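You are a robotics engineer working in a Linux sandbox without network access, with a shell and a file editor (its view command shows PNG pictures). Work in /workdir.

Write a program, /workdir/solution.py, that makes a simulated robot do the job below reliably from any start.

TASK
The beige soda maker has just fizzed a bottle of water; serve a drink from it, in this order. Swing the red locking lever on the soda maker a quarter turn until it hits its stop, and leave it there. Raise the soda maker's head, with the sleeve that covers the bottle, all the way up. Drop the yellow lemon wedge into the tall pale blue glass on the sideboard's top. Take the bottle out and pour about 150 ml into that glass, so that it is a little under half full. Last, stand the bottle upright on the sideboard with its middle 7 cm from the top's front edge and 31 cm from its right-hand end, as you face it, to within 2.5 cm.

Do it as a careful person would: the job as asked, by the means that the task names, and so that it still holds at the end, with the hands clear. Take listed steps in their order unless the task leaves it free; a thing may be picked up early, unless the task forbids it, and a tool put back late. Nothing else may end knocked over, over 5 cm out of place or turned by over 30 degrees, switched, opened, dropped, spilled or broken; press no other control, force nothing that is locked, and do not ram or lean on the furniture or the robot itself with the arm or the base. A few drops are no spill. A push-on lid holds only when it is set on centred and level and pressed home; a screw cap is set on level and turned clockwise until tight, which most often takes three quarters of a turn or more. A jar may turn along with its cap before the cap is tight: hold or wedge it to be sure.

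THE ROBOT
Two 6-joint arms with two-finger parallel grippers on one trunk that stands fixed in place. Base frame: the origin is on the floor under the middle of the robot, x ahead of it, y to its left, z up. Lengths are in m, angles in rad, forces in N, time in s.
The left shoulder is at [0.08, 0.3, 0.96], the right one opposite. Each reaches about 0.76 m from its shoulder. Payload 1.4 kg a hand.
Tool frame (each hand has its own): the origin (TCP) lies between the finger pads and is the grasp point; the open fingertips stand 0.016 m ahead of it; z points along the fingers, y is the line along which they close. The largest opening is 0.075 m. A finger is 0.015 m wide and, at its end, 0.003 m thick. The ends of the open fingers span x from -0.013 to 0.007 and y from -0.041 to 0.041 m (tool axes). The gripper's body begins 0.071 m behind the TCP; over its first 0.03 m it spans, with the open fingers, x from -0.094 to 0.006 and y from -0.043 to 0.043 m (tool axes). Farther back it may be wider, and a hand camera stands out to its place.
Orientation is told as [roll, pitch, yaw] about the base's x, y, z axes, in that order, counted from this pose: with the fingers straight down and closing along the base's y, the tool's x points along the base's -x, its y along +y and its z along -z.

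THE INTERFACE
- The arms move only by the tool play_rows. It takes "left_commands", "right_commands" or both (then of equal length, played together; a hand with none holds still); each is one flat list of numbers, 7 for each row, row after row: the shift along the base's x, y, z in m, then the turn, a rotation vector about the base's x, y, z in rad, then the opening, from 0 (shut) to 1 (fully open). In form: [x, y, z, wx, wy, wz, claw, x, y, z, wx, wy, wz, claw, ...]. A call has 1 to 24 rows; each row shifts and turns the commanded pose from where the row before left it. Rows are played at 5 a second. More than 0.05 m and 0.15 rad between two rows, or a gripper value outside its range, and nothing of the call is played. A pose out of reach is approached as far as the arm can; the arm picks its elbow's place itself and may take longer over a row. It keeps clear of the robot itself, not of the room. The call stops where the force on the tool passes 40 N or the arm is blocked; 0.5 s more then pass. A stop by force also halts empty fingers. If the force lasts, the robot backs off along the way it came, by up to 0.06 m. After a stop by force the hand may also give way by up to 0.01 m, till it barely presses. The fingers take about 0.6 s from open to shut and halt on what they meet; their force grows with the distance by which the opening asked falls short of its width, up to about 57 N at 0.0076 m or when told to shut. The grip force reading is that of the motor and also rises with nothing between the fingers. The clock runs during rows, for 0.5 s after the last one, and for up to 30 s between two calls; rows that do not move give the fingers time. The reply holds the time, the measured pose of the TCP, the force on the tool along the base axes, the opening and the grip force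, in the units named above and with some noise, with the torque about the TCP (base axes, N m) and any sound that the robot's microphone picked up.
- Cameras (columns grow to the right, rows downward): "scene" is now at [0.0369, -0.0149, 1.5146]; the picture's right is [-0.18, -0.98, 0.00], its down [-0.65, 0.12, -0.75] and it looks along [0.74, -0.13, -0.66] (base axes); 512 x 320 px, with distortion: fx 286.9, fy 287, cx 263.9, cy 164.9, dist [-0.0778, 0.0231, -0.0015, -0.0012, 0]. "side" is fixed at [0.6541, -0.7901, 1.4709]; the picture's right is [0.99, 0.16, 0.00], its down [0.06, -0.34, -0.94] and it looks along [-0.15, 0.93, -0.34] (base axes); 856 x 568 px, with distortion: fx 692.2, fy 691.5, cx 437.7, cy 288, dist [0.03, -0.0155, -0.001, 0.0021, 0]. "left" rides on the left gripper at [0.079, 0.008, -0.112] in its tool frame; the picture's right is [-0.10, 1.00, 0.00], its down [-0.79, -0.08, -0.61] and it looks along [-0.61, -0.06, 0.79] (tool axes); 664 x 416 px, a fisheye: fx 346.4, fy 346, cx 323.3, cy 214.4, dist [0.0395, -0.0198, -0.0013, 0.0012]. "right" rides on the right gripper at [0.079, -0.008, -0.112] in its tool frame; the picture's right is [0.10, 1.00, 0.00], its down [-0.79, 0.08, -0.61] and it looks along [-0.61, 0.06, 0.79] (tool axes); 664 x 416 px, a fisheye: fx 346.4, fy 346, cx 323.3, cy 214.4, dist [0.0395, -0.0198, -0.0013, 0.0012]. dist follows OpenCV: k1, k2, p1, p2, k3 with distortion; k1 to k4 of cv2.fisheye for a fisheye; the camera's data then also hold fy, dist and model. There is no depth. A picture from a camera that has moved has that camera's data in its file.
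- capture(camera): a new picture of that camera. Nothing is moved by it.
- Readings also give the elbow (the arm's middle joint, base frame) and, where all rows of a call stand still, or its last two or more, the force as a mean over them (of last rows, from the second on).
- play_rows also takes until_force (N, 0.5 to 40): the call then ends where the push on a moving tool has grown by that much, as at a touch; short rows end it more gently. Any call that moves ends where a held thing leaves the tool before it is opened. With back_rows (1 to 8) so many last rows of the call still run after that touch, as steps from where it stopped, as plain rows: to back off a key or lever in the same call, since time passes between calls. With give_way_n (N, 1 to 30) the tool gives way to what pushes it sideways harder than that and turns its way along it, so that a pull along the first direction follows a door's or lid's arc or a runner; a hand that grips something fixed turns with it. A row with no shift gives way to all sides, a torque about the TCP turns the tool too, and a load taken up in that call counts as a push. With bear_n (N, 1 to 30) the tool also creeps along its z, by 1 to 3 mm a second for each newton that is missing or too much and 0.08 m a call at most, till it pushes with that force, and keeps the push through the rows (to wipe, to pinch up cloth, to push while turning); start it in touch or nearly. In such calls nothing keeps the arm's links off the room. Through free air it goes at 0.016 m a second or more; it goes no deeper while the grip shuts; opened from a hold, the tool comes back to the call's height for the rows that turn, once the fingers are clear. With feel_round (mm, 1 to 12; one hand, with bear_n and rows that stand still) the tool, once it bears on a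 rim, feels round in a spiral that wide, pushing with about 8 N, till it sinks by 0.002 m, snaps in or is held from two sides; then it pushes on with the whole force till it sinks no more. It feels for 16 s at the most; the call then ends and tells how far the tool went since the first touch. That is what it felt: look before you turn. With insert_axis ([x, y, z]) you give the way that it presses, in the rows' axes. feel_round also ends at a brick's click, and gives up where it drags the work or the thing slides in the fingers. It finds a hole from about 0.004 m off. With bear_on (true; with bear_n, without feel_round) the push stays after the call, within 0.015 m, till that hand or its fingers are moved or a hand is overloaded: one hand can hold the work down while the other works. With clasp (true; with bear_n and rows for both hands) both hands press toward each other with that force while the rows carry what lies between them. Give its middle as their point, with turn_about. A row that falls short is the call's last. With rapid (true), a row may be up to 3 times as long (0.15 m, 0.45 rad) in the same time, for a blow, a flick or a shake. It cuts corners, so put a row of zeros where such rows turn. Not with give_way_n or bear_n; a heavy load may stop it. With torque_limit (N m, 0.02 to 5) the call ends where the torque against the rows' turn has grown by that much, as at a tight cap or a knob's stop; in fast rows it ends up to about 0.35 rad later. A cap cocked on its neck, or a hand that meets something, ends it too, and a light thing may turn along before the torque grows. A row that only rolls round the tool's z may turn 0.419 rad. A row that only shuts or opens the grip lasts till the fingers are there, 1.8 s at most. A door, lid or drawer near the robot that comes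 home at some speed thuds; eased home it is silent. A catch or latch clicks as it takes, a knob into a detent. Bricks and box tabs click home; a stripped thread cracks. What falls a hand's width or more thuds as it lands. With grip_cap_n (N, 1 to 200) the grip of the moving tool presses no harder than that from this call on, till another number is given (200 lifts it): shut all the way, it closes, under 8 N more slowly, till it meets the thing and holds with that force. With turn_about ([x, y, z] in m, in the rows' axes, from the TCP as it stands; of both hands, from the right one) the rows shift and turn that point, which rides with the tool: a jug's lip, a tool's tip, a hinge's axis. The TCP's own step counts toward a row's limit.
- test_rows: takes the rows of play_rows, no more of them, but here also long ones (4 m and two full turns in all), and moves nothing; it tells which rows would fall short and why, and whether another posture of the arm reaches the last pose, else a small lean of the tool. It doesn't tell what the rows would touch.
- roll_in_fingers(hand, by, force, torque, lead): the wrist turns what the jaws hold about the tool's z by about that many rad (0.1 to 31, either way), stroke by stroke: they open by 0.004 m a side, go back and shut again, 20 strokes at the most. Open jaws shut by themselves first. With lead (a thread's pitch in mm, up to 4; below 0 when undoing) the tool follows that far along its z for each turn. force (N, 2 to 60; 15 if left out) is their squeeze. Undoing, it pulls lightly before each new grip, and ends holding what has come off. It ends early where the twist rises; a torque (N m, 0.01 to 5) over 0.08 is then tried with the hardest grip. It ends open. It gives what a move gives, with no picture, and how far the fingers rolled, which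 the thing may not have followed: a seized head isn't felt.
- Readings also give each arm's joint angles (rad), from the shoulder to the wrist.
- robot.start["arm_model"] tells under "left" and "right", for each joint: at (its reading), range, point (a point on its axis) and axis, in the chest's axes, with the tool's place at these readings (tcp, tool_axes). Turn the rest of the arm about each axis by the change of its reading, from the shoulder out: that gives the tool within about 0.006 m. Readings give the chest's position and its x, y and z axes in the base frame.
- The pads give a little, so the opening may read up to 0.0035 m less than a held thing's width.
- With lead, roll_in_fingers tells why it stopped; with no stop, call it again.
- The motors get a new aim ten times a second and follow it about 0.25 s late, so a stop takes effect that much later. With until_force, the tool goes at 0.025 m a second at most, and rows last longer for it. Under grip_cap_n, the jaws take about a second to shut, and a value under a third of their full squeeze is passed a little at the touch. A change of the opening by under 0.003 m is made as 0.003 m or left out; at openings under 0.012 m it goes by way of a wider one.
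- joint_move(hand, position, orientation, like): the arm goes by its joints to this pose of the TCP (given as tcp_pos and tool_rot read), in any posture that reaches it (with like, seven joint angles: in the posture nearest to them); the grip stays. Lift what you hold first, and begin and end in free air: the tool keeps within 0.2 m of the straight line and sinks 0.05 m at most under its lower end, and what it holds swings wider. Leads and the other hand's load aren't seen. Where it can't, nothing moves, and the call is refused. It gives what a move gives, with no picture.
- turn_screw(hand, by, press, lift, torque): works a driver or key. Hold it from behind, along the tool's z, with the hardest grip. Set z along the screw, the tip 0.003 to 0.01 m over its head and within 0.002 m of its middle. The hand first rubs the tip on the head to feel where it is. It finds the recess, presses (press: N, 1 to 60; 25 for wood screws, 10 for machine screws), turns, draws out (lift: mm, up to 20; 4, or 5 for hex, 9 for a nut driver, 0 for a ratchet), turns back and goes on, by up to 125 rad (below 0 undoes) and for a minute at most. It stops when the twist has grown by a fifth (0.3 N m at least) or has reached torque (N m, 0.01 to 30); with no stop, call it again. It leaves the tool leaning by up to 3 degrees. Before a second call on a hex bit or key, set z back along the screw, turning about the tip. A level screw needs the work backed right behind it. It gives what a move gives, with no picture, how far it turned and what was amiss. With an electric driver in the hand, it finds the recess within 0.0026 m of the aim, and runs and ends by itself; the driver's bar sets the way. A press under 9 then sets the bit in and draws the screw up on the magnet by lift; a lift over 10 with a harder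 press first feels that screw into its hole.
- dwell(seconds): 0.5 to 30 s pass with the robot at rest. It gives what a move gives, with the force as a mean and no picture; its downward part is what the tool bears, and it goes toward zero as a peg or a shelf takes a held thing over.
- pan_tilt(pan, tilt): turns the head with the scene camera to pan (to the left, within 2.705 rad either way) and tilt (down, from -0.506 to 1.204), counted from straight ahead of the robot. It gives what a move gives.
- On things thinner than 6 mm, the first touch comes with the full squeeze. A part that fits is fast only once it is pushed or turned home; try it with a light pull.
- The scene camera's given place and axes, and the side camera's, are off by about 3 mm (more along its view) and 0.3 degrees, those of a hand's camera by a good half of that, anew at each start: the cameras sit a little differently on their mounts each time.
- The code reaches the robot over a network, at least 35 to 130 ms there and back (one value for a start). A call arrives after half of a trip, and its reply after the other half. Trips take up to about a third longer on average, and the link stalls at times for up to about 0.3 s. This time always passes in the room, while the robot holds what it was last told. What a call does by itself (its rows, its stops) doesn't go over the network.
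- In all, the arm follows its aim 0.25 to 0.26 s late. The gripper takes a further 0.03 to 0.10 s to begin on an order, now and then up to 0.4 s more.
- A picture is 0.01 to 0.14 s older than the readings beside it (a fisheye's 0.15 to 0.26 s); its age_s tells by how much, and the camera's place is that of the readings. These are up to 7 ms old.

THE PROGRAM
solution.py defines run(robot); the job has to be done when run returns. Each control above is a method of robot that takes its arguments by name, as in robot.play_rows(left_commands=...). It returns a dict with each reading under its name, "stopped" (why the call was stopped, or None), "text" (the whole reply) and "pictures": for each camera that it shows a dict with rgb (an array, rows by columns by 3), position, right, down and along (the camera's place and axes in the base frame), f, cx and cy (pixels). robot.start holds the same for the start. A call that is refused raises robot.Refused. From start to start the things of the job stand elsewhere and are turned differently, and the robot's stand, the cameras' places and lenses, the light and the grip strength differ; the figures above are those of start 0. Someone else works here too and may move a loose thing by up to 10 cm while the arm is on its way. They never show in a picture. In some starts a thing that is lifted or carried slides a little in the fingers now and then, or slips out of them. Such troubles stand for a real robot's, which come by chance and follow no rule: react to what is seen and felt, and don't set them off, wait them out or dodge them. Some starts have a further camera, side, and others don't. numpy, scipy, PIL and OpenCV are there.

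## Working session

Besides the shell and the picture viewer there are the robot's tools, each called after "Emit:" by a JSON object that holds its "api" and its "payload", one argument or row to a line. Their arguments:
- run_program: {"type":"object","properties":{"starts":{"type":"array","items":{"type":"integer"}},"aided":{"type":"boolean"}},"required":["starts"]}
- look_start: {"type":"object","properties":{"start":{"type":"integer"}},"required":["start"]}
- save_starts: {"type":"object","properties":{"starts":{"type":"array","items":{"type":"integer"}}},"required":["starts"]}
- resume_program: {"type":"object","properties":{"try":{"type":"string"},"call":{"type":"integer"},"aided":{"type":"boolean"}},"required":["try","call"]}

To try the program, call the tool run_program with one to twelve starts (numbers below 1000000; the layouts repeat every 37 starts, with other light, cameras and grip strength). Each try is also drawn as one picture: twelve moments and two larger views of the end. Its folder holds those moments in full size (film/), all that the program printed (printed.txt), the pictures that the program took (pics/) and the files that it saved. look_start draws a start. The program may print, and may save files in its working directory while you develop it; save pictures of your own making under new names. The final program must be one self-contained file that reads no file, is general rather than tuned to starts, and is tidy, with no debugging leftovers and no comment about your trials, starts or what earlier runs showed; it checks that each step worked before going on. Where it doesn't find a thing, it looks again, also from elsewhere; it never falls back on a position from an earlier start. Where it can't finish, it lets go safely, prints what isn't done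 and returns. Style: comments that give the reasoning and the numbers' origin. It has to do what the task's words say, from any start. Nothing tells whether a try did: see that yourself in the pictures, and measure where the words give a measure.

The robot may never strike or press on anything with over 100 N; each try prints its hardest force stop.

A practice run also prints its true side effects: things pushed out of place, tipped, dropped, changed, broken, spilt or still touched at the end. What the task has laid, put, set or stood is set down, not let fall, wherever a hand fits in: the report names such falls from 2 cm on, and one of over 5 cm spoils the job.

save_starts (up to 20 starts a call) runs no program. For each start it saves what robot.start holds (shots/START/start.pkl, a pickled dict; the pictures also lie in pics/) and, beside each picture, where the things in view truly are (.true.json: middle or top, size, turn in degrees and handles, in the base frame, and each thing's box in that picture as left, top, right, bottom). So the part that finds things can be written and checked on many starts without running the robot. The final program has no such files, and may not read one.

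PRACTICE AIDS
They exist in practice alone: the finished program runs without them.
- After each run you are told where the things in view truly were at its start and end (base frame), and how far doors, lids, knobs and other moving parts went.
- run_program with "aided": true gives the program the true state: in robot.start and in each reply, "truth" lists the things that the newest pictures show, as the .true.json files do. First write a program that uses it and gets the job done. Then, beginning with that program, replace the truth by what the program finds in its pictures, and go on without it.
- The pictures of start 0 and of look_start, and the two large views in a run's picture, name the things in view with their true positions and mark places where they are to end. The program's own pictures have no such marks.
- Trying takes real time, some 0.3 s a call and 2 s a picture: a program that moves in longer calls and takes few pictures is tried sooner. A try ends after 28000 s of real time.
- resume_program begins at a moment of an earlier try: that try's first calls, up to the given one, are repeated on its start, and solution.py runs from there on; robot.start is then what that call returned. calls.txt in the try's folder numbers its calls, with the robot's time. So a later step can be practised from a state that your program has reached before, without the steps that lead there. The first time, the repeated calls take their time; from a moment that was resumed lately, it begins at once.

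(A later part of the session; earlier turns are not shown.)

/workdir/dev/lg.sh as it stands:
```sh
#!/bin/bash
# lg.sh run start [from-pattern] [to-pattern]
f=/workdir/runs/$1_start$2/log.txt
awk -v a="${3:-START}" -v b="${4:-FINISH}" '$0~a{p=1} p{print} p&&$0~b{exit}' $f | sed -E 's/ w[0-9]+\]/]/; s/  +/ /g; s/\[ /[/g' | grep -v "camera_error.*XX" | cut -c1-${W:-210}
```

Emit:
{"api": "run_program", "payload": {
  "starts": [3,13,26,11,2,9,18,27,36],
  "aided": true
}}

```text
start 3: the program ran to its end; ended at 106 s after 61 calls; force stops 0; side effects: none; picture: runs/043_start3/film.png
truly, at the start (base frame, m): soda maker catch middle [0.706, 0.083, 1.176], turned to 0.0 degrees (shut 0.0, open 90.0); soda maker head middle [0.657, 0.136, 1.132], slid to 0.135 (shut 0.0, open 0.138); lemon wedge middle [0.507, 0.403, 0.867], turned 25.0 degrees; tall glass middle [0.531, -0.095, 0.925], turned -147.0 degrees; soda bottle middle [0.656, 0.136, 0.989], turned 180.0 degrees; filter spigot middle [0.644, 0.396, 1.044], turned to 0.0 degrees (shut 0.0, open 60.0); linen cupboard drawer middle [0.624, 0.1, 0.733], slid to 0.0 (shut 0.0, open 0.304); water filter middle [0.734, 0.396, 0.99], turned -90.0 degrees; dispenser knob middle [0.606, 0.62, 1.026], turned to 0.0 degrees (shut 0.0, open 360.0); fizz button middle [0.661, 0.136, 1.159], slid to -0.0 (shut 0.0, open 0.003); soda maker middle [0.701, 0.136, 1.08], turned -90.0 degrees; cereal dispenser middle [0.676, 0.62, 1.035], turned -90.0 degrees; filter reservoir middle [0.756, 0.396, 1.145], turned -90.0 degrees
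truly, at the end (base frame, m): soda maker catch middle [0.701, 0.077, 1.176], turned to 89.7 degrees (shut 0.0, open 90.0); soda maker head middle [0.656, 0.135, 1.15], slid to 0.1171 (shut 0.0, open 0.138); lemon wedge middle [0.507, 0.403, 0.867], turned 25.0 degrees; tall glass middle [0.531, -0.095, 0.925], turned -147.0 degrees; soda bottle middle [0.656, 0.135, 0.989], turned -180.0 degrees; sideboard top [0.511, 0.76, 0.86], turned -180.0 degrees; dispenser knob middle [0.606, 0.62, 1.026], turned to 0.0 degrees (shut 0.0, open 360.0); ice button middle [0.502, 0.91, 0.96], slid to -0.0 (shut 0.0, open 0.003); filter spigot middle [0.644, 0.396, 1.044], turned to 0.0 degrees (shut 0.0, open 60.0)
truly, parts that move: soda maker catch turns from 0 (shut) to 90 (open) degrees: 0 at the start, 0 to 90 on the way, 89.7 at the end; soda maker head slides from 0 (shut) to 138 (open) mm: 135 at the start, 117.1 to 135 on the way, 117.1 at the end; filter spigot turns from 0 (shut) to 60 (open) degrees: 0 at the start, 0 to 0 on the way, 0 at the end; linen cupboard drawer slides from 0 (shut) to 304 (open) mm: 0 at the start, 0 to 0 on the way, 0 at the end; dispenser knob turns from 0 (shut) to 360 (open) degrees: 0 at the start, 0 to 0 on the way, 0 at the end; fizz button slides from 0 (shut) to 3 (open) mm: -0 at the start, -0 to -0 on the way, -0 at the end; ice button slides from 0 (shut) to 3 (open) mm: -0 at the start, -0 to -0 on the way, -0 at the end
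swing26<71> swing_lever!(the lever didn't go far enough) swing72<90> squee96<90> w332

start 13: the program ran to its end; ended at 129 s after 57 calls; force stops 0; side effects: none; picture: runs/043_start13/film.png
truly, at the start (base frame, m): soda maker catch middle [0.756, 0.116, 1.176], turned to 0.0 degrees (shut 0.0, open 90.0); soda maker head middle [0.707, 0.169, 1.132], slid to 0.135 (shut 0.0, open 0.138); lemon wedge middle [0.532, 0.344, 0.867], turned -108.0 degrees; tall glass middle [0.536, -0.038, 0.925], turned -7.0 degrees; soda bottle middle [0.706, 0.169, 0.989], turned 180.0 degrees; sideboard top [0.561, 0.76, 0.86], turned -180.0 degrees; filter spigot middle [0.694, 0.429, 1.044], turned to 0.0 degrees (shut 0.0, open 60.0); linen cupboard drawer middle [0.674, 0.1, 0.733], slid to 0.0 (shut 0.0, open 0.304); fizz button middle [0.711, 0.169, 1.159], slid to -0.0 (shut 0.0, open 0.003); dispenser knob middle [0.656, 0.62, 1.026], turned to 0.0 degrees (shut 0.0, open 360.0); water filter middle [0.784, 0.429, 0.99], turned -90.0 degrees
truly, at the end (base frame, m): soda maker catch middle [0.756, 0.107, 1.176], turned to 90.0 degrees (shut 0.0, open 90.0); soda maker head middle [0.709, 0.163, 1.15], slid to 0.117 (shut 0.0, open 0.138); lemon wedge middle [0.532, 0.344, 0.867], turned -108.0 degrees; tall glass middle [0.536, -0.038, 0.925], turned -7.0 degrees; soda bottle middle [0.709, 0.163, 0.989], turned -178.0 degrees; sideboard top [0.561, 0.76, 0.86], turned -180.0 degrees; dispenser knob middle [0.656, 0.62, 1.026], turned to 0.0 degrees (shut 0.0, open 360.0); ice button middle [0.552, 0.91, 0.96], slid to -0.0 (shut 0.0, open 0.003)
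truly, parts that move: soda maker catch turns from 0 (shut) to 90 (open) degrees: 0 at the start, 0 to 90 on the way, 90 at the end; soda maker head slides from 0 (shut) to 138 (open) mm: 135 at the start, 116.5 to 135 on the way, 117 at the end; filter spigot turns from 0 (shut) to 60 (open) degrees: 0 at the start, 0 to 0 on the way, 0 at the end; linen cupboard drawer slides from 0 (shut) to 304 (open) mm: 0 at the start, 0 to 0 on the way, 0 at the end; fizz button slides from 0 (shut) to 3 (open) mm: -0 at the start, -0 to -0 on the way, -0 at the end; dispenser knob turns from 0 (shut) to 360 (open) degrees: 0 at the start, 0 to 0 on the way, 0 at the end; ice button slides from 0 (shut) to 3 (open) mm: -0 at the start, -0 to -0 on the way, -0 at the end
swing_lever!(the left arm is shorter than it reads) swing_lever!(the lever didn't go far enough) swing97<90> squee121<90> w395

start 26: the program ran to its end; ended at 126 s after 55 calls; force stops 0; side effects: none; picture: runs/043_start26/film.png
truly, at the start (base frame, m): soda maker catch middle [0.706, 0.094, 1.176], turned to 0.0 degrees (shut 0.0, open 90.0); soda maker head middle [0.657, 0.147, 1.132], slid to 0.135 (shut 0.0, open 0.138); lemon wedge middle [0.539, 0.343, 0.867], turned -99.0 degrees; tall glass middle [0.723, -0.079, 0.925], turned -112.0 degrees; soda bottle middle [0.656, 0.147, 0.989], turned 180.0 degrees; filter spigot middle [0.644, 0.407, 1.044], turned to 0.0 degrees (shut 0.0, open 60.0); linen cupboard drawer middle [0.624, 0.1, 0.733], slid to 0.0 (shut 0.0, open 0.304); water filter middle [0.734, 0.407, 0.99], turned -90.0 degrees; dispenser knob middle [0.606, 0.62, 1.026], turned to 0.0 degrees (shut 0.0, open 360.0); fizz button middle [0.661,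 0.147, 1.159], slid to -0.0 (shut 0.0, open 0.003); soda maker middle [0.701, 0.147, 1.08], turned -90.0 degrees; cereal dispenser middle [0.676, 0.62, 1.035], turned -90.0 degrees; filter reservoir middle [0.756, 0.407, 1.145], turned -90.0 degrees
truly, at the end (base frame, m): soda maker catch middle [0.707, 0.083, 1.176], turned to 90.0 degrees (shut 0.0, open 90.0); soda maker head middle [0.658, 0.138, 1.151], slid to 0.1162 (shut 0.0, open 0.138); lemon wedge middle [0.539, 0.343, 0.867], turned -99.0 degrees; tall glass middle [0.723, -0.079, 0.925], turned -112.0 degrees; soda bottle middle [0.657, 0.138, 0.989], turned -176.0 degrees; sideboard top [0.511, 0.76, 0.86], turned -180.0 degrees; dispenser knob middle [0.606, 0.62, 1.026], turned to 0.0 degrees (shut 0.0, open 360.0); ice button middle [0.502, 0.91, 0.96], slid to -0.0 (shut 0.0, open 0.003)
truly, parts that move: soda maker catch turns from 0 (shut) to 90 (open) degrees: 0 at the start, 0 to 90 on the way, 90 at the end; soda maker head slides from 0 (shut) to 138 (open) mm: 135 at the start, 116.2 to 135 on the way, 116.2 at the end; filter spigot turns from 0 (shut) to 60 (open) degrees: 0 at the start, 0 to 0 on the way, 0 at the end; linen cupboard drawer slides from 0 (shut) to 304 (open) mm: 0 at the start, 0 to 0 on the way, 0 at the end; dispenser knob turns from 0 (shut) to 360 (open) degrees: 0 at the start, 0 to 0 on the way, 0 at the end; fizz button slides from 0 (shut) to 3 (open) mm: -0 at the start, -0 to -0 on the way, -0 at the end; ice button slides from 0 (shut) to 3 (open) mm: -0 at the start, -0 to -0 on the way, -0 at the end
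swing_lever!(the left arm is shorter than it reads) swing_lever!(the lever didn't go far enough) swing96<90> squee117<90> w436

start 11: the program ran to its end; ended at 130 s after 34 calls; force stops 0; side effects: none; picture: runs/043_start11/film.png
truly, at the start (base frame, m): soda maker catch middle [0.742, 0.067, 1.176], turned to 0.0 degrees (shut 0.0, open 90.0); soda maker head middle [0.693, 0.12, 1.132], slid to 0.135 (shut 0.0, open 0.138); lemon wedge middle [0.481, 0.21, 0.867], turned -44.0 degrees; tall glass middle [0.648, -0.136, 0.925], turned -67.0 degrees; soda bottle middle [0.692, 0.12, 0.989], turned 180.0 degrees; sideboard top [0.511, 0.81, 0.86], turned -180.0 degrees; linen cupboard drawer middle [0.624, 0.15, 0.733], slid to 0.0 (shut 0.0, open 0.304); filter spigot middle [0.68, 0.38, 1.044], turned to 0.0 degrees (shut 0.0, open 60.0); water filter middle [0.77, 0.38, 0.99], turned -90.0 degrees; fizz button middle [0.697, 0.12, 1.159], slid to -0.0 (shut 0.0, open 0.003); dispenser knob middle [0.606, 0.67, 1.026], turned to 0.0 degrees (shut 0.0, open 360.0)
truly, at the end (base frame, m): soda maker catch middle [0.742, 0.067, 1.176], turned to 0.0 degrees (shut 0.0, open 90.0); soda maker head middle [0.693, 0.12, 1.132], slid to 0.135 (shut 0.0, open 0.138); lemon wedge middle [0.481, 0.21, 0.867], turned -44.0 degrees; tall glass middle [0.648, -0.136, 0.925], turned -67.0 degrees; soda bottle middle [0.692, 0.12, 0.989], turned 180.0 degrees; sideboard top [0.511, 0.81, 0.86], turned -180.0 degrees; dispenser knob middle [0.606, 0.67, 1.026], turned to 0.0 degrees (shut 0.0, open 360.0)
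truly, parts that move: soda maker catch turns from 0 (shut) to 90 (open) degrees: 0 at the start, 0 to 0 on the way, 0 at the end; soda maker head slides from 0 (shut) to 138 (open) mm: 135 at the start, 135 to 135 on the way, 135 at the end; linen cupboard drawer slides from 0 (shut) to 304 (open) mm: 0 at the start, 0 to 0 on the way, 0 at the end; filter spigot turns from 0 (shut) to 60 (open) degrees: 0 at the start, 0 to 0 on the way, 0 at the end; fizz button slides from 0 (shut) to 3 (open) mm: -0 at the start, -0 to -0 on the way, -0 at the end; dispenser knob turns from 0 (shut) to 360 (open) degrees: 0 at the start, 0 to 0 on the way, 0 at the end
Given up, because no hand gets at the lever.
Not done: swing the lever to its stop.
Not done: loosen the maker's head.
swing_lever!(the left arm is shorter than it reads) swing_lever!(no hand gets at the lever) swing_lever!(no hand gets at the lever) swing_lever!(no hand gets at the lever) swing_lever!(no hand gets at the lever) swing_lever!(no hand gets at the lever) swing_lever!(no hand gets at the lever) swing_lever!(no hand gets at the lever) w415

start 2: the program ran to its end; ended at 81 s after 40 calls; force stops 0; side effects: none; picture: runs/043_start2/film.png
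truly, at the start (base frame, m): soda maker catch middle [0.706, 0.087, 1.176], turned to 0.0 degrees (shut 0.0, open 90.0); soda maker head middle [0.657, 0.14, 1.132], slid to 0.135 (shut 0.0, open 0.138); lemon wedge middle [0.528, 0.373, 0.867], turned -158.0 degrees; tall glass middle [0.543, -0.053, 0.925], turned 15.0 degrees; soda bottle middle [0.656, 0.14, 0.989], turned 180.0 degrees; filter spigot middle [0.644, 0.4, 1.044], turned to 0.0 degrees (shut 0.0, open 60.0); linen cupboard drawer middle [0.624, 0.1, 0.733], slid to 0.0 (shut 0.0, open 0.304); water filter middle [0.734, 0.4, 0.99], turned -90.0 degrees; dispenser knob middle [0.606, 0.62, 1.026], turned to 0.0 degrees (shut 0.0, open 360.0); fizz button middle [0.661, 0.14, 1.159], slid to -0.0 (shut 0.0, open 0.003); soda maker middle [0.701, 0.14, 1.08], turned -90.0 degrees; cereal dispenser middle [0.676, 0.62, 1.035], turned -90.0 degrees; filter reservoir middle [0.756, 0.4, 1.145], turned -90.0 degrees
truly, at the end (base frame, m): soda maker catch middle [0.701, 0.082, 1.176], turned to 89.2 degrees (shut 0.0, open 90.0); soda maker head middle [0.657, 0.14, 1.15], slid to 0.1174 (shut 0.0, open 0.138); lemon wedge middle [0.528, 0.373, 0.867], turned -158.0 degrees; tall glass middle [0.543, -0.053, 0.925], turned 15.0 degrees; soda bottle middle [0.656, 0.14, 0.989], turned -180.0 degrees; sideboard top [0.511, 0.76, 0.86], turned -180.0 degrees; dispenser knob middle [0.606, 0.62, 1.026], turned to 0.0 degrees (shut 0.0, open 360.0); filter spigot middle [0.644, 0.4, 1.044], turned to 0.0 degrees (shut 0.0, open 60.0); ice button middle [0.502, 0.91, 0.96], slid to -0.0 (shut 0.0, open 0.003)
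truly, parts that move: soda maker catch turns from 0 (shut) to 90 (open) degrees: 0 at the start, 0 to 90 on the way, 89.2 at the end; soda maker head slides from 0 (shut) to 138 (open) mm: 135 at the start, 117.4 to 135 on the way, 117.4 at the end; filter spigot turns from 0 (shut) to 60 (open) degrees: 0 at the start, 0 to 0 on the way, 0 at the end; linen cupboard drawer slides from 0 (shut) to 304 (open) mm: 0 at the start, 0 to 0 on the way, 0 at the end; dispenser knob turns from 0 (shut) to 360 (open) degrees: 0 at the start, 0 to 0 on the way, 0 at the end; fizz button slides from 0 (shut) to 3 (open) mm: -0 at the start, -0 to -0 on the way, -0 at the end; ice button slides from 0 (shut) to 3 (open) mm: -0 at the start, -0 to -0 on the way, -0 at the end
swing26<72> swing51<90> squee72<89> w307

start 9: the program ran to its end; ended at 91 s after 47 calls; force stops 0; side effects: none; picture: runs/043_start9/film.png
truly, at the start (base frame, m): soda maker catch middle [0.706, 0.086, 1.176], turned to 0.0 degrees (shut 0.0, open 90.0); soda maker head middle [0.657, 0.139, 1.132], slid to 0.135 (shut 0.0, open 0.138); lemon wedge middle [0.49, 0.38, 0.867], turned 96.0 degrees; tall glass middle [0.621, -0.039, 0.925], turned -69.0 degrees; soda bottle middle [0.656, 0.139, 0.989], turned 180.0 degrees; sideboard top [0.511, 0.76, 0.86], turned -180.0 degrees; filter spigot middle [0.644, 0.399, 1.044], turned to 0.0 degrees (shut 0.0, open 60.0); linen cupboard drawer middle [0.624, 0.1, 0.733], slid to 0.0 (shut 0.0, open 0.304); water filter middle [0.734, 0.399, 0.99], turned -90.0 degrees; dispenser knob middle [0.606, 0.62, 1.026], turned to 0.0 degrees (shut 0.0, open 360.0); fizz button middle [0.661, 0.139, 1.159], slid to -0.0 (shut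 0.0, open 0.003); soda maker middle [0.701, 0.139, 1.08], turned -90.0 degrees; cereal dispenser middle [0.676, 0.62, 1.035], turned -90.0 degrees; filter reservoir middle [0.756, 0.399, 1.145], turned -90.0 degrees
truly, at the end (base frame, m): soda maker catch middle [0.702, 0.081, 1.176], turned to 86.4 degrees (shut 0.0, open 90.0); soda maker head middle [0.656, 0.138, 1.15], slid to 0.1172 (shut 0.0, open 0.138); lemon wedge middle [0.49, 0.38, 0.867], turned 96.0 degrees; tall glass middle [0.621, -0.039, 0.925], turned -69.0 degrees; soda bottle middle [0.656, 0.138, 0.989], turned -180.0 degrees; sideboard top [0.511, 0.76, 0.86], turned -180.0 degrees; dispenser knob middle [0.606, 0.62, 1.026], turned to 0.0 degrees (shut 0.0, open 360.0); filter spigot middle [0.644, 0.399, 1.044], turned to 0.0 degrees (shut 0.0, open 60.0); cereal dispenser middle [0.676, 0.62, 1.035], turned -90.0 degrees
truly, parts that move: soda maker catch turns from 0 (shut) to 90 (open) degrees: 0 at the start, 0 to 86.4 on the way, 86.4 at the end; soda maker head slides from 0 (shut) to 138 (open) mm: 135 at the start, 117.2 to 135 on the way, 117.2 at the end; filter spigot turns from 0 (shut) to 60 (open) degrees: 0 at the start, 0 to 0 on the way, 0 at the end; linen cupboard drawer slides from 0 (shut) to 304 (open) mm: 0 at the start, 0 to 0 on the way, 0 at the end; dispenser knob turns from 0 (shut) to 360 (open) degrees: 0 at the start, 0 to 0 on the way, 0 at the end; fizz button slides from 0 (shut) to 3 (open) mm: -0 at the start, -0 to -0 on the way, -0 at the end
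swing_lever!(the left hand can't make out the maker) swing41<73> swing60<86> squee81<86> w313

start 18: the program ran to its end; ended at 76 s after 44 calls; force stops 0; side effects: none; picture: runs/043_start18/film.png
truly, at the start (base frame, m): soda maker catch middle [0.706, 0.097, 1.176], turned to 0.0 degrees (shut 0.0, open 90.0); soda maker head middle [0.657, 0.15, 1.132], slid to 0.135 (shut 0.0, open 0.138); lemon wedge middle [0.506, 0.151, 0.867], turned -176.0 degrees; tall glass middle [0.499, -0.118, 0.925], turned 31.0 degrees; soda bottle middle [0.656, 0.15, 0.989], turned 180.0 degrees; filter spigot middle [0.644, 0.41, 1.044], turned to 0.0 degrees (shut 0.0, open 60.0); linen cupboard drawer middle [0.624, 0.1, 0.733], slid to 0.0 (shut 0.0, open 0.304); water filter middle [0.734, 0.41, 0.99], turned -90.0 degrees; fizz button middle [0.661, 0.15, 1.159], slid to -0.0 (shut 0.0, open 0.003); dispenser knob middle [0.606, 0.62, 1.026], turned to 0.0 degrees (shut 0.0, open 360.0); soda maker middle [0.701, 0.15, 1.08], turned -90.0 degrees; cereal dispenser middle [0.676, 0.62, 1.035], turned -90.0 degrees
truly, at the end (base frame, m): soda maker catch middle [0.701, 0.092, 1.176], turned to 90.0 degrees (shut 0.0, open 90.0); soda maker head middle [0.657, 0.15, 1.15], slid to 0.1175 (shut 0.0, open 0.138); lemon wedge middle [0.506, 0.151, 0.867], turned -176.0 degrees; tall glass middle [0.499, -0.118, 0.925], turned 31.0 degrees; soda bottle middle [0.656, 0.15, 0.989], turned -180.0 degrees; dispenser knob middle [0.606, 0.62, 1.026], turned to 0.0 degrees (shut 0.0, open 360.0); ice button middle [0.502, 0.91, 0.96], slid to -0.0 (shut 0.0, open 0.003); filter spigot middle [0.644, 0.41, 1.044], turned to 0.0 degrees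 (shut 0.0, open 60.0)
truly, parts that move: soda maker catch turns from 0 (shut) to 90 (open) degrees: 0 at the start, 0 to 90 on the way, 90 at the end; soda maker head slides from 0 (shut) to 138 (open) mm: 135 at the start, 117.2 to 135 on the way, 117.5 at the end; filter spigot turns from 0 (shut) to 60 (open) degrees: 0 at the start, 0 to 0 on the way, 0 at the end; linen cupboard drawer slides from 0 (shut) to 304 (open) mm: 0 at the start, 0 to 0 on the way, 0 at the end; fizz button slides from 0 (shut) to 3 (open) mm: -0 at the start, -0 to -0 on the way, -0 at the end; dispenser knob turns from 0 (shut) to 360 (open) degrees: 0 at the start, 0 to 0 on the way, 0 at the end; ice button slides from 0 (shut) to 3 (open) mm: -0 at the start, -0 to -0 on the way, -0 at the end
swing28<55> swing45<90> squee68<90> w260

start 27: the program ran to its end; ended at 95 s after 39 calls; force stops 0; side effects: none; picture: runs/043_start27/film.png
truly, at the start (base frame, m): soda maker catch middle [0.757, 0.117, 1.176], turned to 0.0 degrees (shut 0.0, open 90.0); soda maker head middle [0.708, 0.17, 1.132], slid to 0.135 (shut 0.0, open 0.138); lemon wedge middle [0.517, 0.205, 0.867], turned 89.0 degrees; tall glass middle [0.552, -0.04, 0.925], turned -84.0 degrees; soda bottle middle [0.707, 0.17, 0.989], turned 180.0 degrees; sideboard top [0.511, 0.86, 0.86], turned -180.0 degrees; linen cupboard drawer middle [0.624, 0.2, 0.733], slid to 0.0 (shut 0.0, open 0.304); filter spigot middle [0.695, 0.43, 1.044], turned to 0.0 degrees (shut 0.0, open 60.0); fizz button middle [0.712, 0.17, 1.159], slid to -0.0 (shut 0.0, open 0.003); water filter middle [0.785, 0.43, 0.99], turned -90.0 degrees
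truly, at the end (base frame, m): soda maker catch middle [0.752, 0.112, 1.176], turned to 89.6 degrees (shut 0.0, open 90.0); soda maker head middle [0.708, 0.17, 1.15], slid to 0.1172 (shut 0.0, open 0.138); lemon wedge middle [0.517, 0.205, 0.867], turned 89.0 degrees; tall glass middle [0.552, -0.04, 0.925], turned -84.0 degrees; soda bottle middle [0.707, 0.17, 0.989], turned -180.0 degrees; sideboard top [0.511, 0.86, 0.86], turned -180.0 degrees; dispenser knob middle [0.606, 0.72, 1.026], turned to 0.0 degrees (shut 0.0, open 360.0)
truly, parts that move: soda maker catch turns from 0 (shut) to 90 (open) degrees: 0 at the start, 0 to 90 on the way, 89.6 at the end; soda maker head slides from 0 (shut) to 138 (open) mm: 135 at the start, 117.2 to 135 on the way, 117.2 at the end; linen cupboard drawer slides from 0 (shut) to 304 (open) mm: 0 at the start, 0 to 0 on the way, 0 at the end; filter spigot turns from 0 (shut) to 60 (open) degrees: 0 at the start, 0 to 0 on the way, 0 at the end; fizz button slides from 0 (shut) to 3 (open) mm: -0 at the start, -0 to -0 on the way, -0 at the end; dispenser knob turns from 0 (shut) to 360 (open) degrees: 0 at the start, 0 to 0 on the way, 0 at the end
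swing46<53> swing64<90> squee87<90> w341

start 36: the program ran to its end; ended at 78 s after 43 calls; force stops 0; side effects: none; picture: runs/043_start36/film.png
truly, at the start (base frame, m): soda maker catch middle [0.706, 0.118, 1.176], turned to 0.0 degrees (shut 0.0, open 90.0); soda maker head middle [0.657, 0.171, 1.132], slid to 0.135 (shut 0.0, open 0.138); lemon wedge middle [0.541, 0.371, 0.867], turned 121.0 degrees; tall glass middle [0.492, -0.046, 0.925], turned 169.0 degrees; soda bottle middle [0.656, 0.171, 0.989], turned 180.0 degrees; sideboard top [0.511, 0.81, 0.86], turned -180.0 degrees; linen cupboard drawer middle [0.624, 0.15, 0.733], slid to 0.0 (shut 0.0, open 0.304); filter spigot middle [0.644, 0.431, 1.044], turned to 0.0 degrees (shut 0.0, open 60.0); water filter middle [0.734, 0.431, 0.99], turned -90.0 degrees; fizz button middle [0.661, 0.171, 1.159], slid to -0.0 (shut 0.0, open 0.003); soda maker middle [0.701, 0.171, 1.08], turned -90.0 degrees; dispenser knob middle [0.606, 0.67, 1.026], turned to 0.0 degrees (shut 0.0, open 360.0)
truly, at the end (base frame, m): soda maker catch middle [0.702, 0.112, 1.176], turned to 89.4 degrees (shut 0.0, open 90.0); soda maker head middle [0.656, 0.17, 1.15], slid to 0.1172 (shut 0.0, open 0.138); lemon wedge middle [0.541, 0.371, 0.867], turned 121.0 degrees; tall glass middle [0.492, -0.046, 0.925], turned 169.0 degrees; soda bottle middle [0.656, 0.17, 0.989], turned -180.0 degrees; sideboard top [0.511, 0.81, 0.86], turned -180.0 degrees; dispenser knob middle [0.606, 0.67, 1.026], turned to 0.0 degrees (shut 0.0, open 360.0); filter spigot middle [0.644, 0.431, 1.044], turned to 0.0 degrees (shut 0.0, open 60.0)
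truly, parts that move: soda maker catch turns from 0 (shut) to 90 (open) degrees: 0 at the start, 0 to 89.6 on the way, 89.4 at the end; soda maker head slides from 0 (shut) to 138 (open) mm: 135 at the start, 117.2 to 135 on the way, 117.2 at the end; linen cupboard drawer slides from 0 (shut) to 304 (open) mm: 0 at the start, 0 to 0 on the way, 0 at the end; filter spigot turns from 0 (shut) to 60 (open) degrees: 0 at the start, 0 to 0 on the way, 0 at the end; fizz button slides from 0 (shut) to 3 (open) mm: -0 at the start, -0 to -0 on the way, -0 at the end; dispenser knob turns from 0 (shut) to 360 (open) degrees: 0 at the start, 0 to 0 on the way, 0 at the end
swing26<70> swing44<90> squee69<89> w279
```

```bash
cd /workdir; for s in 9 11; do echo "== $s"; bash dev/lg.sh 043 $s | grep -v camera_error | cut -c1-220; done
```

```text
== 9
[0 0s] START lever 0 pivot [706 81] lift 0 wedge [490 380 867] glass [621 -39 925] bottle [656 139 989]
[3 0s] bottle_holds 396.6040813671366
[4 0s] find_glass [629 -32 0] true [621 -39 925]
[4 0s] locate_glass floor change 0.00
[4 0s] BEGIN swing_lever
[4 0s] plan_lever l c0.88 room 8 spare 24 p [685 70 1190] az -8 pitch 9 wyaw 16 roll 3 gap 0.000 F [2.3 2.4 2.4 2.4 2.5 2.8] end 62
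[8 15s] TROUBLE swing_lever the left hand can't make out the maker | lever 0 pivot [706 81] lift 0 wedge [490 380 867] glass [621 -39 925] bottle [656 139 989]
[11 22s] locate_maker [713 90 1185] 0.6 | lever 0 pivot [706 81] lift 0 wedge [490 380 867] glass [621 -39 925] bottle [656 139 989]
[12 22s] fit_moving score 0.81 n 231 shift [-1 0 1] turn [-0.1 -0. 0. ] value 0.0065 +- 0.1436 part 0.94 0.75 | lever 0 pivot [706 81] lift 0 wedge [490 380 867] glass [621 -39 925] bottle [656 139 989]
[13 22s] find_glass [629 -32 0] true [621 -39 925]
[13 22s] locate_glass floor change 0.02
[13 22s] BEGIN swing_lever
[13 22s] plan_lever l c0.88 room 10 spare 30 p [674 69 1221] az -8 pitch 18 wyaw 20 roll 97 gap 0.075 F [2.3 2.5 2.6 2.6 2.7 2.9] end 62
[15 32s] learn l cap 9 moved [3 8 -7] total [3 8 -7] [-1.4 3.8 1.1] at [601 85 1227]
[16 34s] trim miss [0 0 1] [0.2 0.3 -0.3] lead [0 0 0]
[17 34s] learn l cap 10 moved [1 -1 -2] total [6 6 -10] [-1.3 4. 1.3] at [646 71 1223]
[19 37s] trim miss [-1 1 0] [0.2 0. -0. ] lead [1 1 1]
[22 41s] fit_moving score 0.78 n 276 shift [2 2 2] turn [-0.1 0.2 -0.6] value 1.2171 +- 0.0129 part 0.80 0.73 | lever 73 pivot [706 81] lift 0 wedge [490 380 867] glass [621 -39 925] bottle [656 139 989]
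[22 41s] learn l cap 11 moved [1 1 1] total [6 7 -8] [-1.3 4.2 0.7] at [634 77 1236]
[22 41s] END swing_lever | lever 73 pivot [706 81] lift 0 wedge [490 380 867] glass [621 -39 925] bottle [656 139 989]
[22 41s] BEGIN swing_lever
[22 41s] plan_lever l c0.33 room 9 spare 35 p [693 114 1194] az -8 pitch -0 wyaw 9 roll -30 gap 0.000 F [3. 3.1 3.1 3.2 3.2 3.2] end 90
[24 49s] learn l cap 12 moved [11 -3 -4] total [10 5 -11] [-1.4 2.1 2.9] at [626 122 1207]
[25 51s] trim miss [-2 1 1] [-0.1 0.2 0.3] lead [1 1 1]
[26 51s] learn l cap 13 moved [-1 -2 0] total [9 4 -11] [-1.4 2.5 3.5] at [664 116 1198]
[30 55s] trim miss [1 1 -3] [0.1 0.3 0.1] lead [0 0 2]
[33 60s] fit_moving score 0.70 n 469 shift [1 3 0] turn [0.1 -0.3 -0.7] value 1.5210 +- 0.0155 part 0.58 0.59 | lever 86 pivot [706 81] lift 0 wedge [490 380 867] glass [621 -39 925] bottle [656 138 989]
[33 60s] learn l cap 14 moved [1 1 0] total [10 5 -11] [-1.3 2.2 2.7] at [617 121 1209]
[33 60s] END swing_lever | lever 86 pivot [706 81] lift 0 wedge [490 380 867] glass [621 -39 925] bottle [656 138 989]
[33 60s] BEGIN squeeze_head
[33 60s] plan_squeeze l c0.57 room 5 spare 32 p [681 113 1140] az 16 pitch -0 wyaw 46 roll 90 gap 0.075 margin=0.005
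[35 66s] learn l cap 15 moved [-4 5 4] total [-1 7 -5] [-0.3 1. 2.3] at [533 77 1145]
[36 70s] trim miss [0 1 -2] [0. -0.1 0.4] lead [0 0 2]
[37 70s] learn l cap 16 moved [2 -2 -1] total [1 5 -6] [-0.6 1.2 2.7] at [654 102 1141]
[39 73s] trim miss [0 0 -1] [0.1 -0. -0.2] lead [-1 1 2]
[40 74s] set_gap 0.000 -> 0.0525 F 12.6 miss [0 0 -7]
[43 79s] set_gap 0.075 -> 0.0749 F 0.0 miss [1 -3 -5]
[45 81s] fit_moving score 0.67 n 858 shift [0 1 -5] turn [0. -0.7 -0.3] value 0.0155 +- 0.0003 part 0.50 0.71 | lever 86 pivot [706 81] lift 18 wedge [490 380 867] glass [621 -39 925] bottle [656 138 989]
[45 81s] learn l cap 17 moved [0 0 -4] total [1 5 -10] [-0.5 0.4 2.5] at [614 87 1142]
[46 81s] fit_moving score 0.68 n 855 shift [0 0 0] turn [-0. 0.1 0. ] value 1.4561 +- 0.0163 part 0.73 0.71 | lever 86 pivot [706 81] lift 18 wedge [490 380 867] glass [621 -39 925] bottle [656 138 989]
[46 81s] learn l cap 18 moved [0 0 0] total [1 5 -10] [-0.5 0.5 2.5] at [614 87 1142]
[46 81s] END squeeze_head | lever 86 pivot [706 81] lift 18 wedge [490 380 867] glass [621 -39 925] bottle [656 138 989]
[47 91s] FINISH lever 86 pivot [706 81] lift 18 wedge [490 380 867] glass [621 -39 925] bottle [656 138 989]
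== 11
[0 0s] START lever 0 pivot [742 62] lift 0 wedge [481 210 867] glass [648 -136 925] bottle [692 120 989]
[3 0s] bottle_holds 398.99326258019136
[4 0s] find_glass [657 -140 0] true [648 -136 925]
[4 0s] locate_glass floor change 0.00
[4 0s] BEGIN swing_lever
[4 0s] plan_lever l c1.68 room 5 spare 11 p [713 60 1221] az -19 pitch 18 wyaw 6 roll 77 gap 0.075 F [3.3 3.4 3.4 3.5 3.7 4.1] end 52
[8 38s] learn l cap 5 moved [-29 -2 25] total [-29 -2 25] [-1.5 -5.9 -0.1] at [595 88 1260]
[8 38s] TROUBLE swing_lever the left arm is shorter than it reads | lever 0 pivot [742 62] lift 0 wedge [481 210 867] glass [648 -136 925] bottle [692 120 989]
[11 44s] locate_maker [749 62 1185] 0.5 | lever 0 pivot [742 62] lift 0 wedge [481 210 867] glass [648 -136 925] bottle [692 120 989]
[12 44s] fit_moving score 0.80 n 230 shift [0 0 0] turn [-0. 0. 0.] value 0.0959 +- 0.1484 part 0.92 0.68 | lever 0 pivot [742 62] lift 0 wedge [481 210 867] glass [648 -136 925] bottle [692 120 989]
[13 44s] find_glass [656 -140 0] true [648 -136 925]
[13 44s] locate_glass floor change 0.03
[13 44s] BEGIN swing_lever
[13 44s] plan_lever NONE
[13 44s] TROUBLE swing_lever no hand gets at the lever | lever 0 pivot [742 62] lift 0 wedge [481 210 867] glass [648 -136 925] bottle [692 120 989]
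[14 44s] locate_maker [749 62 1185] 0.4 | lever 0 pivot [742 62] lift 0 wedge [481 210 867] glass [648 -136 925] bottle [692 120 989]
[15 44s] fit_moving score 0.80 n 230 shift [0 0 0] turn [-0. 0. 0.] value 0.0026 +- 0.1447 part 0.96 0.65 | lever 0 pivot [742 62] lift 0 wedge [481 210 867] glass [648 -136 925] bottle [692 120 989]
[16 44s] find_glass [657 -140 0] true [648 -136 925]
[16 44s] locate_glass floor change 0.03
[16 44s] BEGIN swing_lever
[16 44s] plan_lever NONE
[16 44s] TROUBLE swing_lever no hand gets at the lever | lever 0 pivot [742 62] lift 0 wedge [481 210 867] glass [648 -136 925] bottle [692 120 989]
[17 44s] locate_maker [749 62 1185] 0.4 | lever 0 pivot [742 62] lift 0 wedge [481 210 867] glass [648 -136 925] bottle [692 120 989]
[18 44s] fit_moving score 0.81 n 230 shift [0 0 0] turn [-0. 0. -0.] value 0.0077 +- 0.1446 part 0.96 0.67 | lever 0 pivot [742 62] lift 0 wedge [481 210 867] glass [648 -136 925] bottle [692 120 989]
[19 44s] find_glass [656 -140 0] true [648 -136 925]
[19 44s] locate_glass floor change 0.03
[19 44s] BEGIN swing_lever
[19 44s] plan_lever NONE
[19 44s] TROUBLE swing_lever no hand gets at the lever | lever 0 pivot [742 62] lift 0 wedge [481 210 867] glass [648 -136 925] bottle [692 120 989]
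[20 44s] locate_maker [749 62 1185] 0.5 | lever 0 pivot [742 62] lift 0 wedge [481 210 867] glass [648 -136 925] bottle [692 120 989]
[21 44s] fit_moving score 0.80 n 230 shift [0 0 0] turn [-0. 0. -0.] value 0.0016 +- 0.1447 part 0.97 0.64 | lever 0 pivot [742 62] lift 0 wedge [481 210 867] glass [648 -136 925] bottle [692 120 989]
[22 44s] find_glass [656 -139 0] true [648 -136 925]
[22 44s] locate_glass floor change 0.04
[22 44s] BEGIN swing_lever
[22 44s] plan_lever NONE
[22 44s] TROUBLE swing_lever no hand gets at the lever | lever 0 pivot [742 62] lift 0 wedge [481 210 867] glass [648 -136 925] bottle [692 120 989]
[23 44s] locate_maker [749 62 1185] 0.4 | lever 0 pivot [742 62] lift 0 wedge [481 210 867] glass [648 -136 925] bottle [692 120 989]
[24 44s] fit_moving score 0.80 n 230 shift [0 0 0] turn [-0. 0. -0.] value 0.0985 +- 0.1484 part 0.94 0.69 | lever 0 pivot [742 62] lift 0 wedge [481 210 867] glass [648 -136 925] bottle [692 120 989]
[25 44s] find_glass [656 -140 0] true [648 -136 925]
[25 44s] locate_glass floor change 0.03
[25 44s] BEGIN swing_lever
[25 44s] plan_lever NONE
[25 44s] TROUBLE swing_lever no hand gets at the lever | lever 0 pivot [742 62] lift 0 wedge [481 210 867] glass [648 -136 925] bottle [692 120 989]
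[26 44s] locate_maker [749 62 1185] 0.5 | lever 0 pivot [742 62] lift 0 wedge [481 210 867] glass [648 -136 925] bottle [692 120 989]
[27 44s] fit_moving score 0.80 n 230 shift [0 0 0] turn [-0. 0. 0.] value 0.0024 +- 0.1447 part 0.96 0.68 | lever 0 pivot [742 62] lift 0 wedge [481 210 867] glass [648 -136 925] bottle [692 120 989]
[28 44s] find_glass [656 -140 0] true [648 -136 925]
[28 44s] locate_glass floor change 0.03
[28 44s] BEGIN swing_lever
[28 44s] plan_lever NONE
[28 44s] TROUBLE swing_lever no hand gets at the lever | lever 0 pivot [742 62] lift 0 wedge [481 210 867] glass [648 -136 925] bottle [692 120 989]
[29 44s] locate_maker [749 62 1185] 0.4 | lever 0 pivot [742 62] lift 0 wedge [481 210 867] glass [648 -136 925] bottle [692 120 989]
[30 44s] fit_moving score 0.80 n 230 shift [1 0 0] turn [-0. 0. 0.] value 0.0963 +- 0.1484 part 0.93 0.66 | lever 0 pivot [742 62] lift 0 wedge [481 210 867] glass [648 -136 925] bottle [692 120 989]
[31 44s] find_glass [656 -140 0] true [648 -136 925]
[31 44s] locate_glass floor change 0.02
[31 44s] BEGIN swing_lever
[31 44s] plan_lever NONE
[31 44s] TROUBLE swing_lever no hand gets at the lever | lever 0 pivot [742 62] lift 0 wedge [481 210 867] glass [648 -136 925] bottle [692 120 989]
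[32 44s] locate_maker [749 62 1185] 0.5 | lever 0 pivot [742 62] lift 0 wedge [481 210 867] glass [648 -136 925] bottle [692 120 989]
[33 44s] fit_moving score 0.79 n 230 shift [0 0 0] turn [-0. 0. -0.] value 0.0030 +- 0.1447 part 0.97 0.68 | lever 0 pivot [742 62] lift 0 wedge [481 210 867] glass [648 -136 925] bottle [692 120 989]
[34 44s] find_glass [656 -140 0] true [648 -136 925]
[34 44s] locate_glass floor change 0.04
[34 44s] FINISH lever 0 pivot [742 62] lift 0 wedge [481 210 867] glass [648 -136 925] bottle [692 120 989]
```

```bash
cd /workdir; for s in 13 3; do echo "== $s"; bash dev/lg.sh 043 $s | grep -v camera_error | cut -c1-220; done
```

```text
== 13
[0 0s] START lever 0 pivot [756 111] lift 0 wedge [532 344 867] glass [536 -38 925] bottle [706 169 989]
[3 0s] bottle_holds 398.99326258019136
[4 0s] find_glass [535 -35 0] true [536 -38 925]
[4 0s] locate_glass floor change 0.00
[4 0s] BEGIN swing_lever
[4 0s] plan_lever l c1.24 room 9 spare 11 p [713 96 1218] az -10 pitch 22 wyaw 13 roll 96 gap 0.075 F [2.3 2.5 2.6 2.6 2.7 2.9] end 62
[8 35s] learn l cap 5 moved [-17 5 5] total [-17 5 5] [-2.1 0.4 0. ] at [607 115 1241]
[8 35s] TROUBLE swing_lever the left arm is shorter than it reads | lever 0 pivot [756 111] lift 0 wedge [532 344 867] glass [536 -38 925] bottle [706 169 989]
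[11 41s] locate_maker [755 116 1185] 0.4 | lever 0 pivot [756 111] lift 0 wedge [532 344 867] glass [536 -38 925] bottle [706 169 989]
[12 41s] fit_moving score 0.81 n 245 shift [-1 0 2] turn [-0. 0. -0.] value 0.1016 +- 0.1463 part 0.92 0.72 | lever 0 pivot [756 111] lift 0 wedge [532 344 867] glass [536 -38 925] bottle [706 169 989]
[13 41s] find_glass [535 -35 0] true [536 -38 925]
[13 41s] locate_glass floor change 0.02
[13 41s] BEGIN swing_lever
[13 41s] plan_lever l c2.02 room 4 spare 4 p [720 114 1221] az -20 pitch 18 wyaw -1 roll 75 gap 0.075 F [3.3 3.4 3.4 3.5 3.7 4.1] end 52
[15 57s] learn l cap 9 moved [3 5 3] total [-14 7 9] [-1.4 0.9 -1.3] at [632 152 1242]
[17 60s] trim miss [0 1 0] [-0.2 0.1 0.3] lead [1 -1 3]
[18 60s] learn l cap 10 moved [1 -5 -5] total [-12 3 4] [-1.8 -0.1 -0.1] at [695 118 1221]
[21 64s] trim miss [-1 -1 1] [0.1 0. -0.3] lead [2 -1 0]
[24 69s] fit_moving score 0.66 n 374 shift [4 7 10] turn [1.7 3.5 -2.4] value 0.5309 +- 0.0147 part 0.57 0.63 | lever 68 pivot [756 111] lift 0 wedge [532 344 867] glass [536 -38 925] bottle [706 169 989]
[24 69s] learn l cap 11 moved [2 2 2] total [-10 5 6] [-0. 3.4 -2.4] at [675 134 1236]
[24 69s] TROUBLE swing_lever the lever didn't go far enough | lever 68 pivot [756 111] lift 0 wedge [532 344 867] glass [536 -38 925] bottle [706 169 989]
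[27 78s] locate_maker [756 115 1185] 0.6 | lever 68 pivot [756 111] lift 0 wedge [532 344 867] glass [536 -38 925] bottle [706 169 989]
[28 78s] fit_moving score 0.80 n 242 shift [-1 0 2] turn [-0.1 0. 0. ] value 1.2365 +- 0.1103 part 0.94 0.69 | lever 68 pivot [756 111] lift 0 wedge [532 344 867] glass [536 -38 925] bottle [706 169 989]
[29 78s] find_glass [535 -35 0] true [536 -38 925]
[29 78s] locate_glass floor change 0.03
[29 78s] BEGIN swing_lever
[29 78s] plan_lever l c0.72 room 6 spare 19 p [725 98 1190] az -15 pitch 9 wyaw 3 roll 0 gap 0.075 F [3.4 3.5 3.6 3.7 3.8 3.9] end 90
[31 85s] learn l cap 15 moved [5 -4 -2] total [-10 1 5] [-1.9 -1.3 0.6] at [653 113 1202]
[32 87s] trim miss [0 1 1] [-0.1 -0.1 0.2] lead [2 -1 0]
[33 87s] learn l cap 16 moved [3 1 1] total [-7 1 6] [-1.8 -0.7 1.4] at [699 105 1196]
[37 92s] trim miss [0 0 1] [0. -0. -0.] lead [-2 -1 7]
[40 97s] fit_moving score 0.70 n 403 shift [0 1 -1] turn [-0.1 -0.6 -0.8] value 1.5515 +- 0.0140 part 0.73 0.73 | lever 90 pivot [756 111] lift 0 wedge [532 344 867] glass [536 -38 925] bottle [706 169 989]
[40 97s] learn l cap 17 moved [-2 0 0] total [-8 1 5] [-1.9 -1.2 0.5] at [649 113 1209]
[40 97s] END swing_lever | lever 90 pivot [756 111] lift 0 wedge [532 344 867] glass [536 -38 925] bottle [706 169 989]
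[40 97s] BEGIN squeeze_head
[40 97s] plan_squeeze l c1.13 room 2 spare 16 p [730 135 1140] az 1 pitch -0 wyaw 23 roll 90 gap 0.075 margin=0.003
[42 102s] learn l cap 18 moved [-5 -3 1] total [-14 1 4] [-2.2 -1.3 1.2] at [574 130 1147]
[44 106s] trim miss [0 0 1] [0.2 -0. 0. ] lead [0 -2 2]
[45 106s] learn l cap 19 moved [1 5 0] total [-13 2 4] [-1.4 -1. 0.9] at [701 139 1139]
[49 112s] trim miss [2 2 -2] [0. 0.3 -0.1] lead [6 5 -4]
[50 114s] set_gap 0.000 -> 0.0416 F 27.5 miss [1 2 -12]
[53 118s] set_gap 0.075 -> 0.0749 F 0.0 miss [-2 -5 9]
[55 121s] fit_moving score 0.62 n 892 shift [-1 9 -3] turn [-0.4 -0.3 -1.9] value 0.0173 +- 0.0003 part 0.55 0.64 | lever 90 pivot [761 107] lift 18 wedge [532 344 867] glass [536 -38 925] bottle [709 163 989]
[55 121s] learn l cap 20 moved [-3 5 -2] total [-16 8 2] [-1.8 -1.2 -1. ] at [662 138 1140]
[56 121s] fit_moving score 0.62 n 894 shift [0 0 0] turn [-0. 0. -0.] value 1.6393 +- 0.0411 part 0.74 0.62 | lever 90 pivot [761 107] lift 18 wedge [532 344 867] glass [536 -38 925] bottle [709 163 989]
[56 121s] learn l cap 21 moved [0 0 0] total [-16 8 2] [-1.8 -1.2 -1.1] at [662 138 1140]
[56 121s] END squeeze_head | lever 90 pivot [761 107] lift 18 wedge [532 344 867] glass [536 -38 925] bottle [709 163 989]
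[57 130s] FINISH lever 90 pivot [761 107] lift 18 wedge [532 344 867] glass [536 -38 925] bottle [709 163 989]
== 3
[0 0s] START lever 0 pivot [706 78] lift 0 wedge [507 403 867] glass [531 -95 925] bottle [656 136 989]
[3 0s] bottle_holds 398.99326258019136
[4 0s] find_glass [537 -98 0] true [531 -95 925]
[4 0s] locate_glass floor change 0.00
[4 0s] BEGIN swing_lever
[4 0s] plan_lever l c0.90 room 9 spare 28 p [672 58 1221] az -9 pitch 18 wyaw 20 roll 97 gap 0.075 F [2.3 2.5 2.6 2.6 2.7 2.9] end 62
[8 14s] learn l cap 5 moved [-3 0 2] total [-3 0 2] [0.4 0.7 -0.6] at [595 70 1236]
[10 17s] trim miss [-1 -1 -1] [0.3 -0.1 -0.2] lead [0 -2 2]
[11 17s] learn l cap 6 moved [0 1 1] total [-3 1 2] [0.5 0.5 -1. ] at [645 64 1228]
[15 22s] trim miss [0 -2 0] [0.1 -0.1 -0.2] lead [-1 2 5]
[18 26s] fit_moving score 0.74 n 260 shift [0 0 1] turn [-0.1 0.4 -0.5] value 1.1821 +- 0.0132 part 0.74 0.76 | lever 71 pivot [706 78] lift 0 wedge [507 403 867] glass [531 -95 925] bottle [656 136 989]
[18 26s] learn l cap 7 moved [-1 -1 0] total [-3 0 3] [0.4 0.9 -1.4] at [629 67 1238]
[18 26s] END swing_lever | lever 71 pivot [706 78] lift 0 wedge [507 403 867] glass [531 -95 925] bottle [656 136 989]
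[18 26s] BEGIN swing_lever
[18 26s] plan_lever l c0.39 room 9 spare 28 p [694 105 1194] az -29 pitch -0 wyaw -13 roll 30 gap 0.000 F [3.5 3.4 3.4 3.3 3.2 3.2] end 90
[20 32s] learn l cap 8 moved [9 7 4] total [1 5 5] [-0.2 -0.2 -1.2] at [616 162 1222]
[22 36s] trim miss [0 0 -1] [0.1 0.2 -0.2] lead [-2 0 3]
[26 40s] trim miss [0 0 -1] [0.1 0. -0.3] lead [0 0 1]
[29 45s] fit_moving score 0.69 n 535 shift [0 0 -2] turn [-0.1 -0. -0. ] value 1.4129 +- 0.0185 part 0.69 0.73 | lever 87 pivot [706 78] lift 0 wedge [507 403 867] glass [531 -95 925] bottle [656 135 989]
[29 45s] learn l cap 10 moved [0 0 -2] total [1 5 3] [-0.3 -0.2 -1.2] at [624 136 1207]
[29 45s] TROUBLE swing_lever the lever didn't go far enough | lever 87 pivot [706 78] lift 0 wedge [507 403 867] glass [531 -95 925] bottle [656 135 989]
[32 52s] locate_maker [711 78 1185] 0.3 | lever 87 pivot [706 78] lift 0 wedge [507 403 867] glass [531 -95 925] bottle [656 135 989]
[33 52s] fit_moving score 0.78 n 231 shift [0 0 0] turn [-0.1 0. 0. ] value 1.5506 +- 0.1004 part 0.80 0.78 | lever 87 pivot [706 78] lift 0 wedge [507 403 867] glass [531 -95 925] bottle [656 135 989]
[34 52s] find_glass [537 -98 0] true [531 -95 925]
[34 52s] locate_glass floor change 0.01
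[34 52s] BEGIN swing_lever
[34 52s] plan_lever l c0.32 room 10 spare 33 p [688 100 1194] az -9 pitch -0 wyaw 9 roll -30 gap 0.000 F [3.2 3.2 3.2 3.2 3.2 3.6] end 90
[36 60s] learn l cap 14 moved [-3 -3 -2] total [-1 1 1] [-0.3 -0.3 0.1] at [609 111 1208]
[37 62s] trim miss [-2 0 1] [-0.3 -0.1 0.4] lead [0 0 1]
[38 62s] learn l cap 15 moved [1 1 -1] total [0 2 1] [-0.4 -0.1 0.7] at [661 105 1198]
[42 67s] trim miss [1 1 -2] [0.2 0.2 -0.4] lead [-1 -2 3]
[45 72s] fit_moving score 0.71 n 471 shift [-1 1 0] turn [0.1 -0.1 -0.5] value 1.5058 +- 0.0206 part 0.53 0.64 | lever 90 pivot [706 77] lift 0 wedge [507 403 867] glass [531 -95 925] bottle [656 135 989]
[45 72s] learn l cap 16 moved [-1 -1 1] total [-1 2 1] [-0.3 -0.2 0.3] at [613 108 1210]
[45 72s] END swing_lever | lever 90 pivot [706 77] lift 0 wedge [507 403 867] glass [531 -95 925] bottle [656 135 989]
[45 72s] BEGIN squeeze_head
[45 72s] plan_squeeze l c0.64 room 5 spare 24 p [679 101 1140] az 15 pitch -0 wyaw 47 roll 90 gap 0.075 margin=0.005
[47 79s] learn l cap 17 moved [-2 -3 1] total [-3 -1 2] [-0.1 -0.5 -0.6] at [532 58 1141]
[48 83s] trim miss [0 2 -2] [-0. 0.4 -0.4] lead [-1 -2 3]
[49 83s] learn l cap 18 moved [2 1 -1] total [-2 -1 1] [-0.1 -0.3 -0.2] at [651 93 1141]
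[53 88s] trim miss [0 -1 1] [-0.4 -0. -0.1] lead [-1 2 3]
[54 90s] set_gap 0.000 -> 0.0421 F 4.1 miss [1 -3 -12]
[57 94s] set_gap 0.075 -> 0.0750 F 0.1 miss [0 -11 -6]
[59 96s] fit_moving score 0.68 n 850 shift [0 -1 -5] turn [0. -0.7 -0.1] value 0.0158 +- 0.0003 part 0.43 0.73 | lever 90 pivot [706 77] lift 18 wedge [507 403 867] glass [531 -95 925] bottle [656 135 989]
[59 96s] learn l cap 19 moved [0 -2 -3] total [-2 -2 -2] [-0.1 -1.1 -0.4] at [612 75 1146]
[60 96s] fit_moving score 0.70 n 846 shift [0 0 0] turn [0. 0. -0.] value 1.5072 +- 0.0173 part 0.63 0.73 | lever 90 pivot [706 77] lift 18 wedge [507 403 867] glass [531 -95 925] bottle [656 135 989]
[60 96s] learn l cap 20 moved [0 0 0] total [-2 -2 -2] [-0.1 -1. -0.4] at [612 75 1146]
[60 96s] END squeeze_head | lever 90 pivot [706 77] lift 18 wedge [507 403 867] glass [531 -95 925] bottle [656 135 989]
[61 106s] FINISH lever 90 pivot [706 77] lift 18 wedge [507 403 867] glass [531 -95 925] bottle [656 135 989]
```

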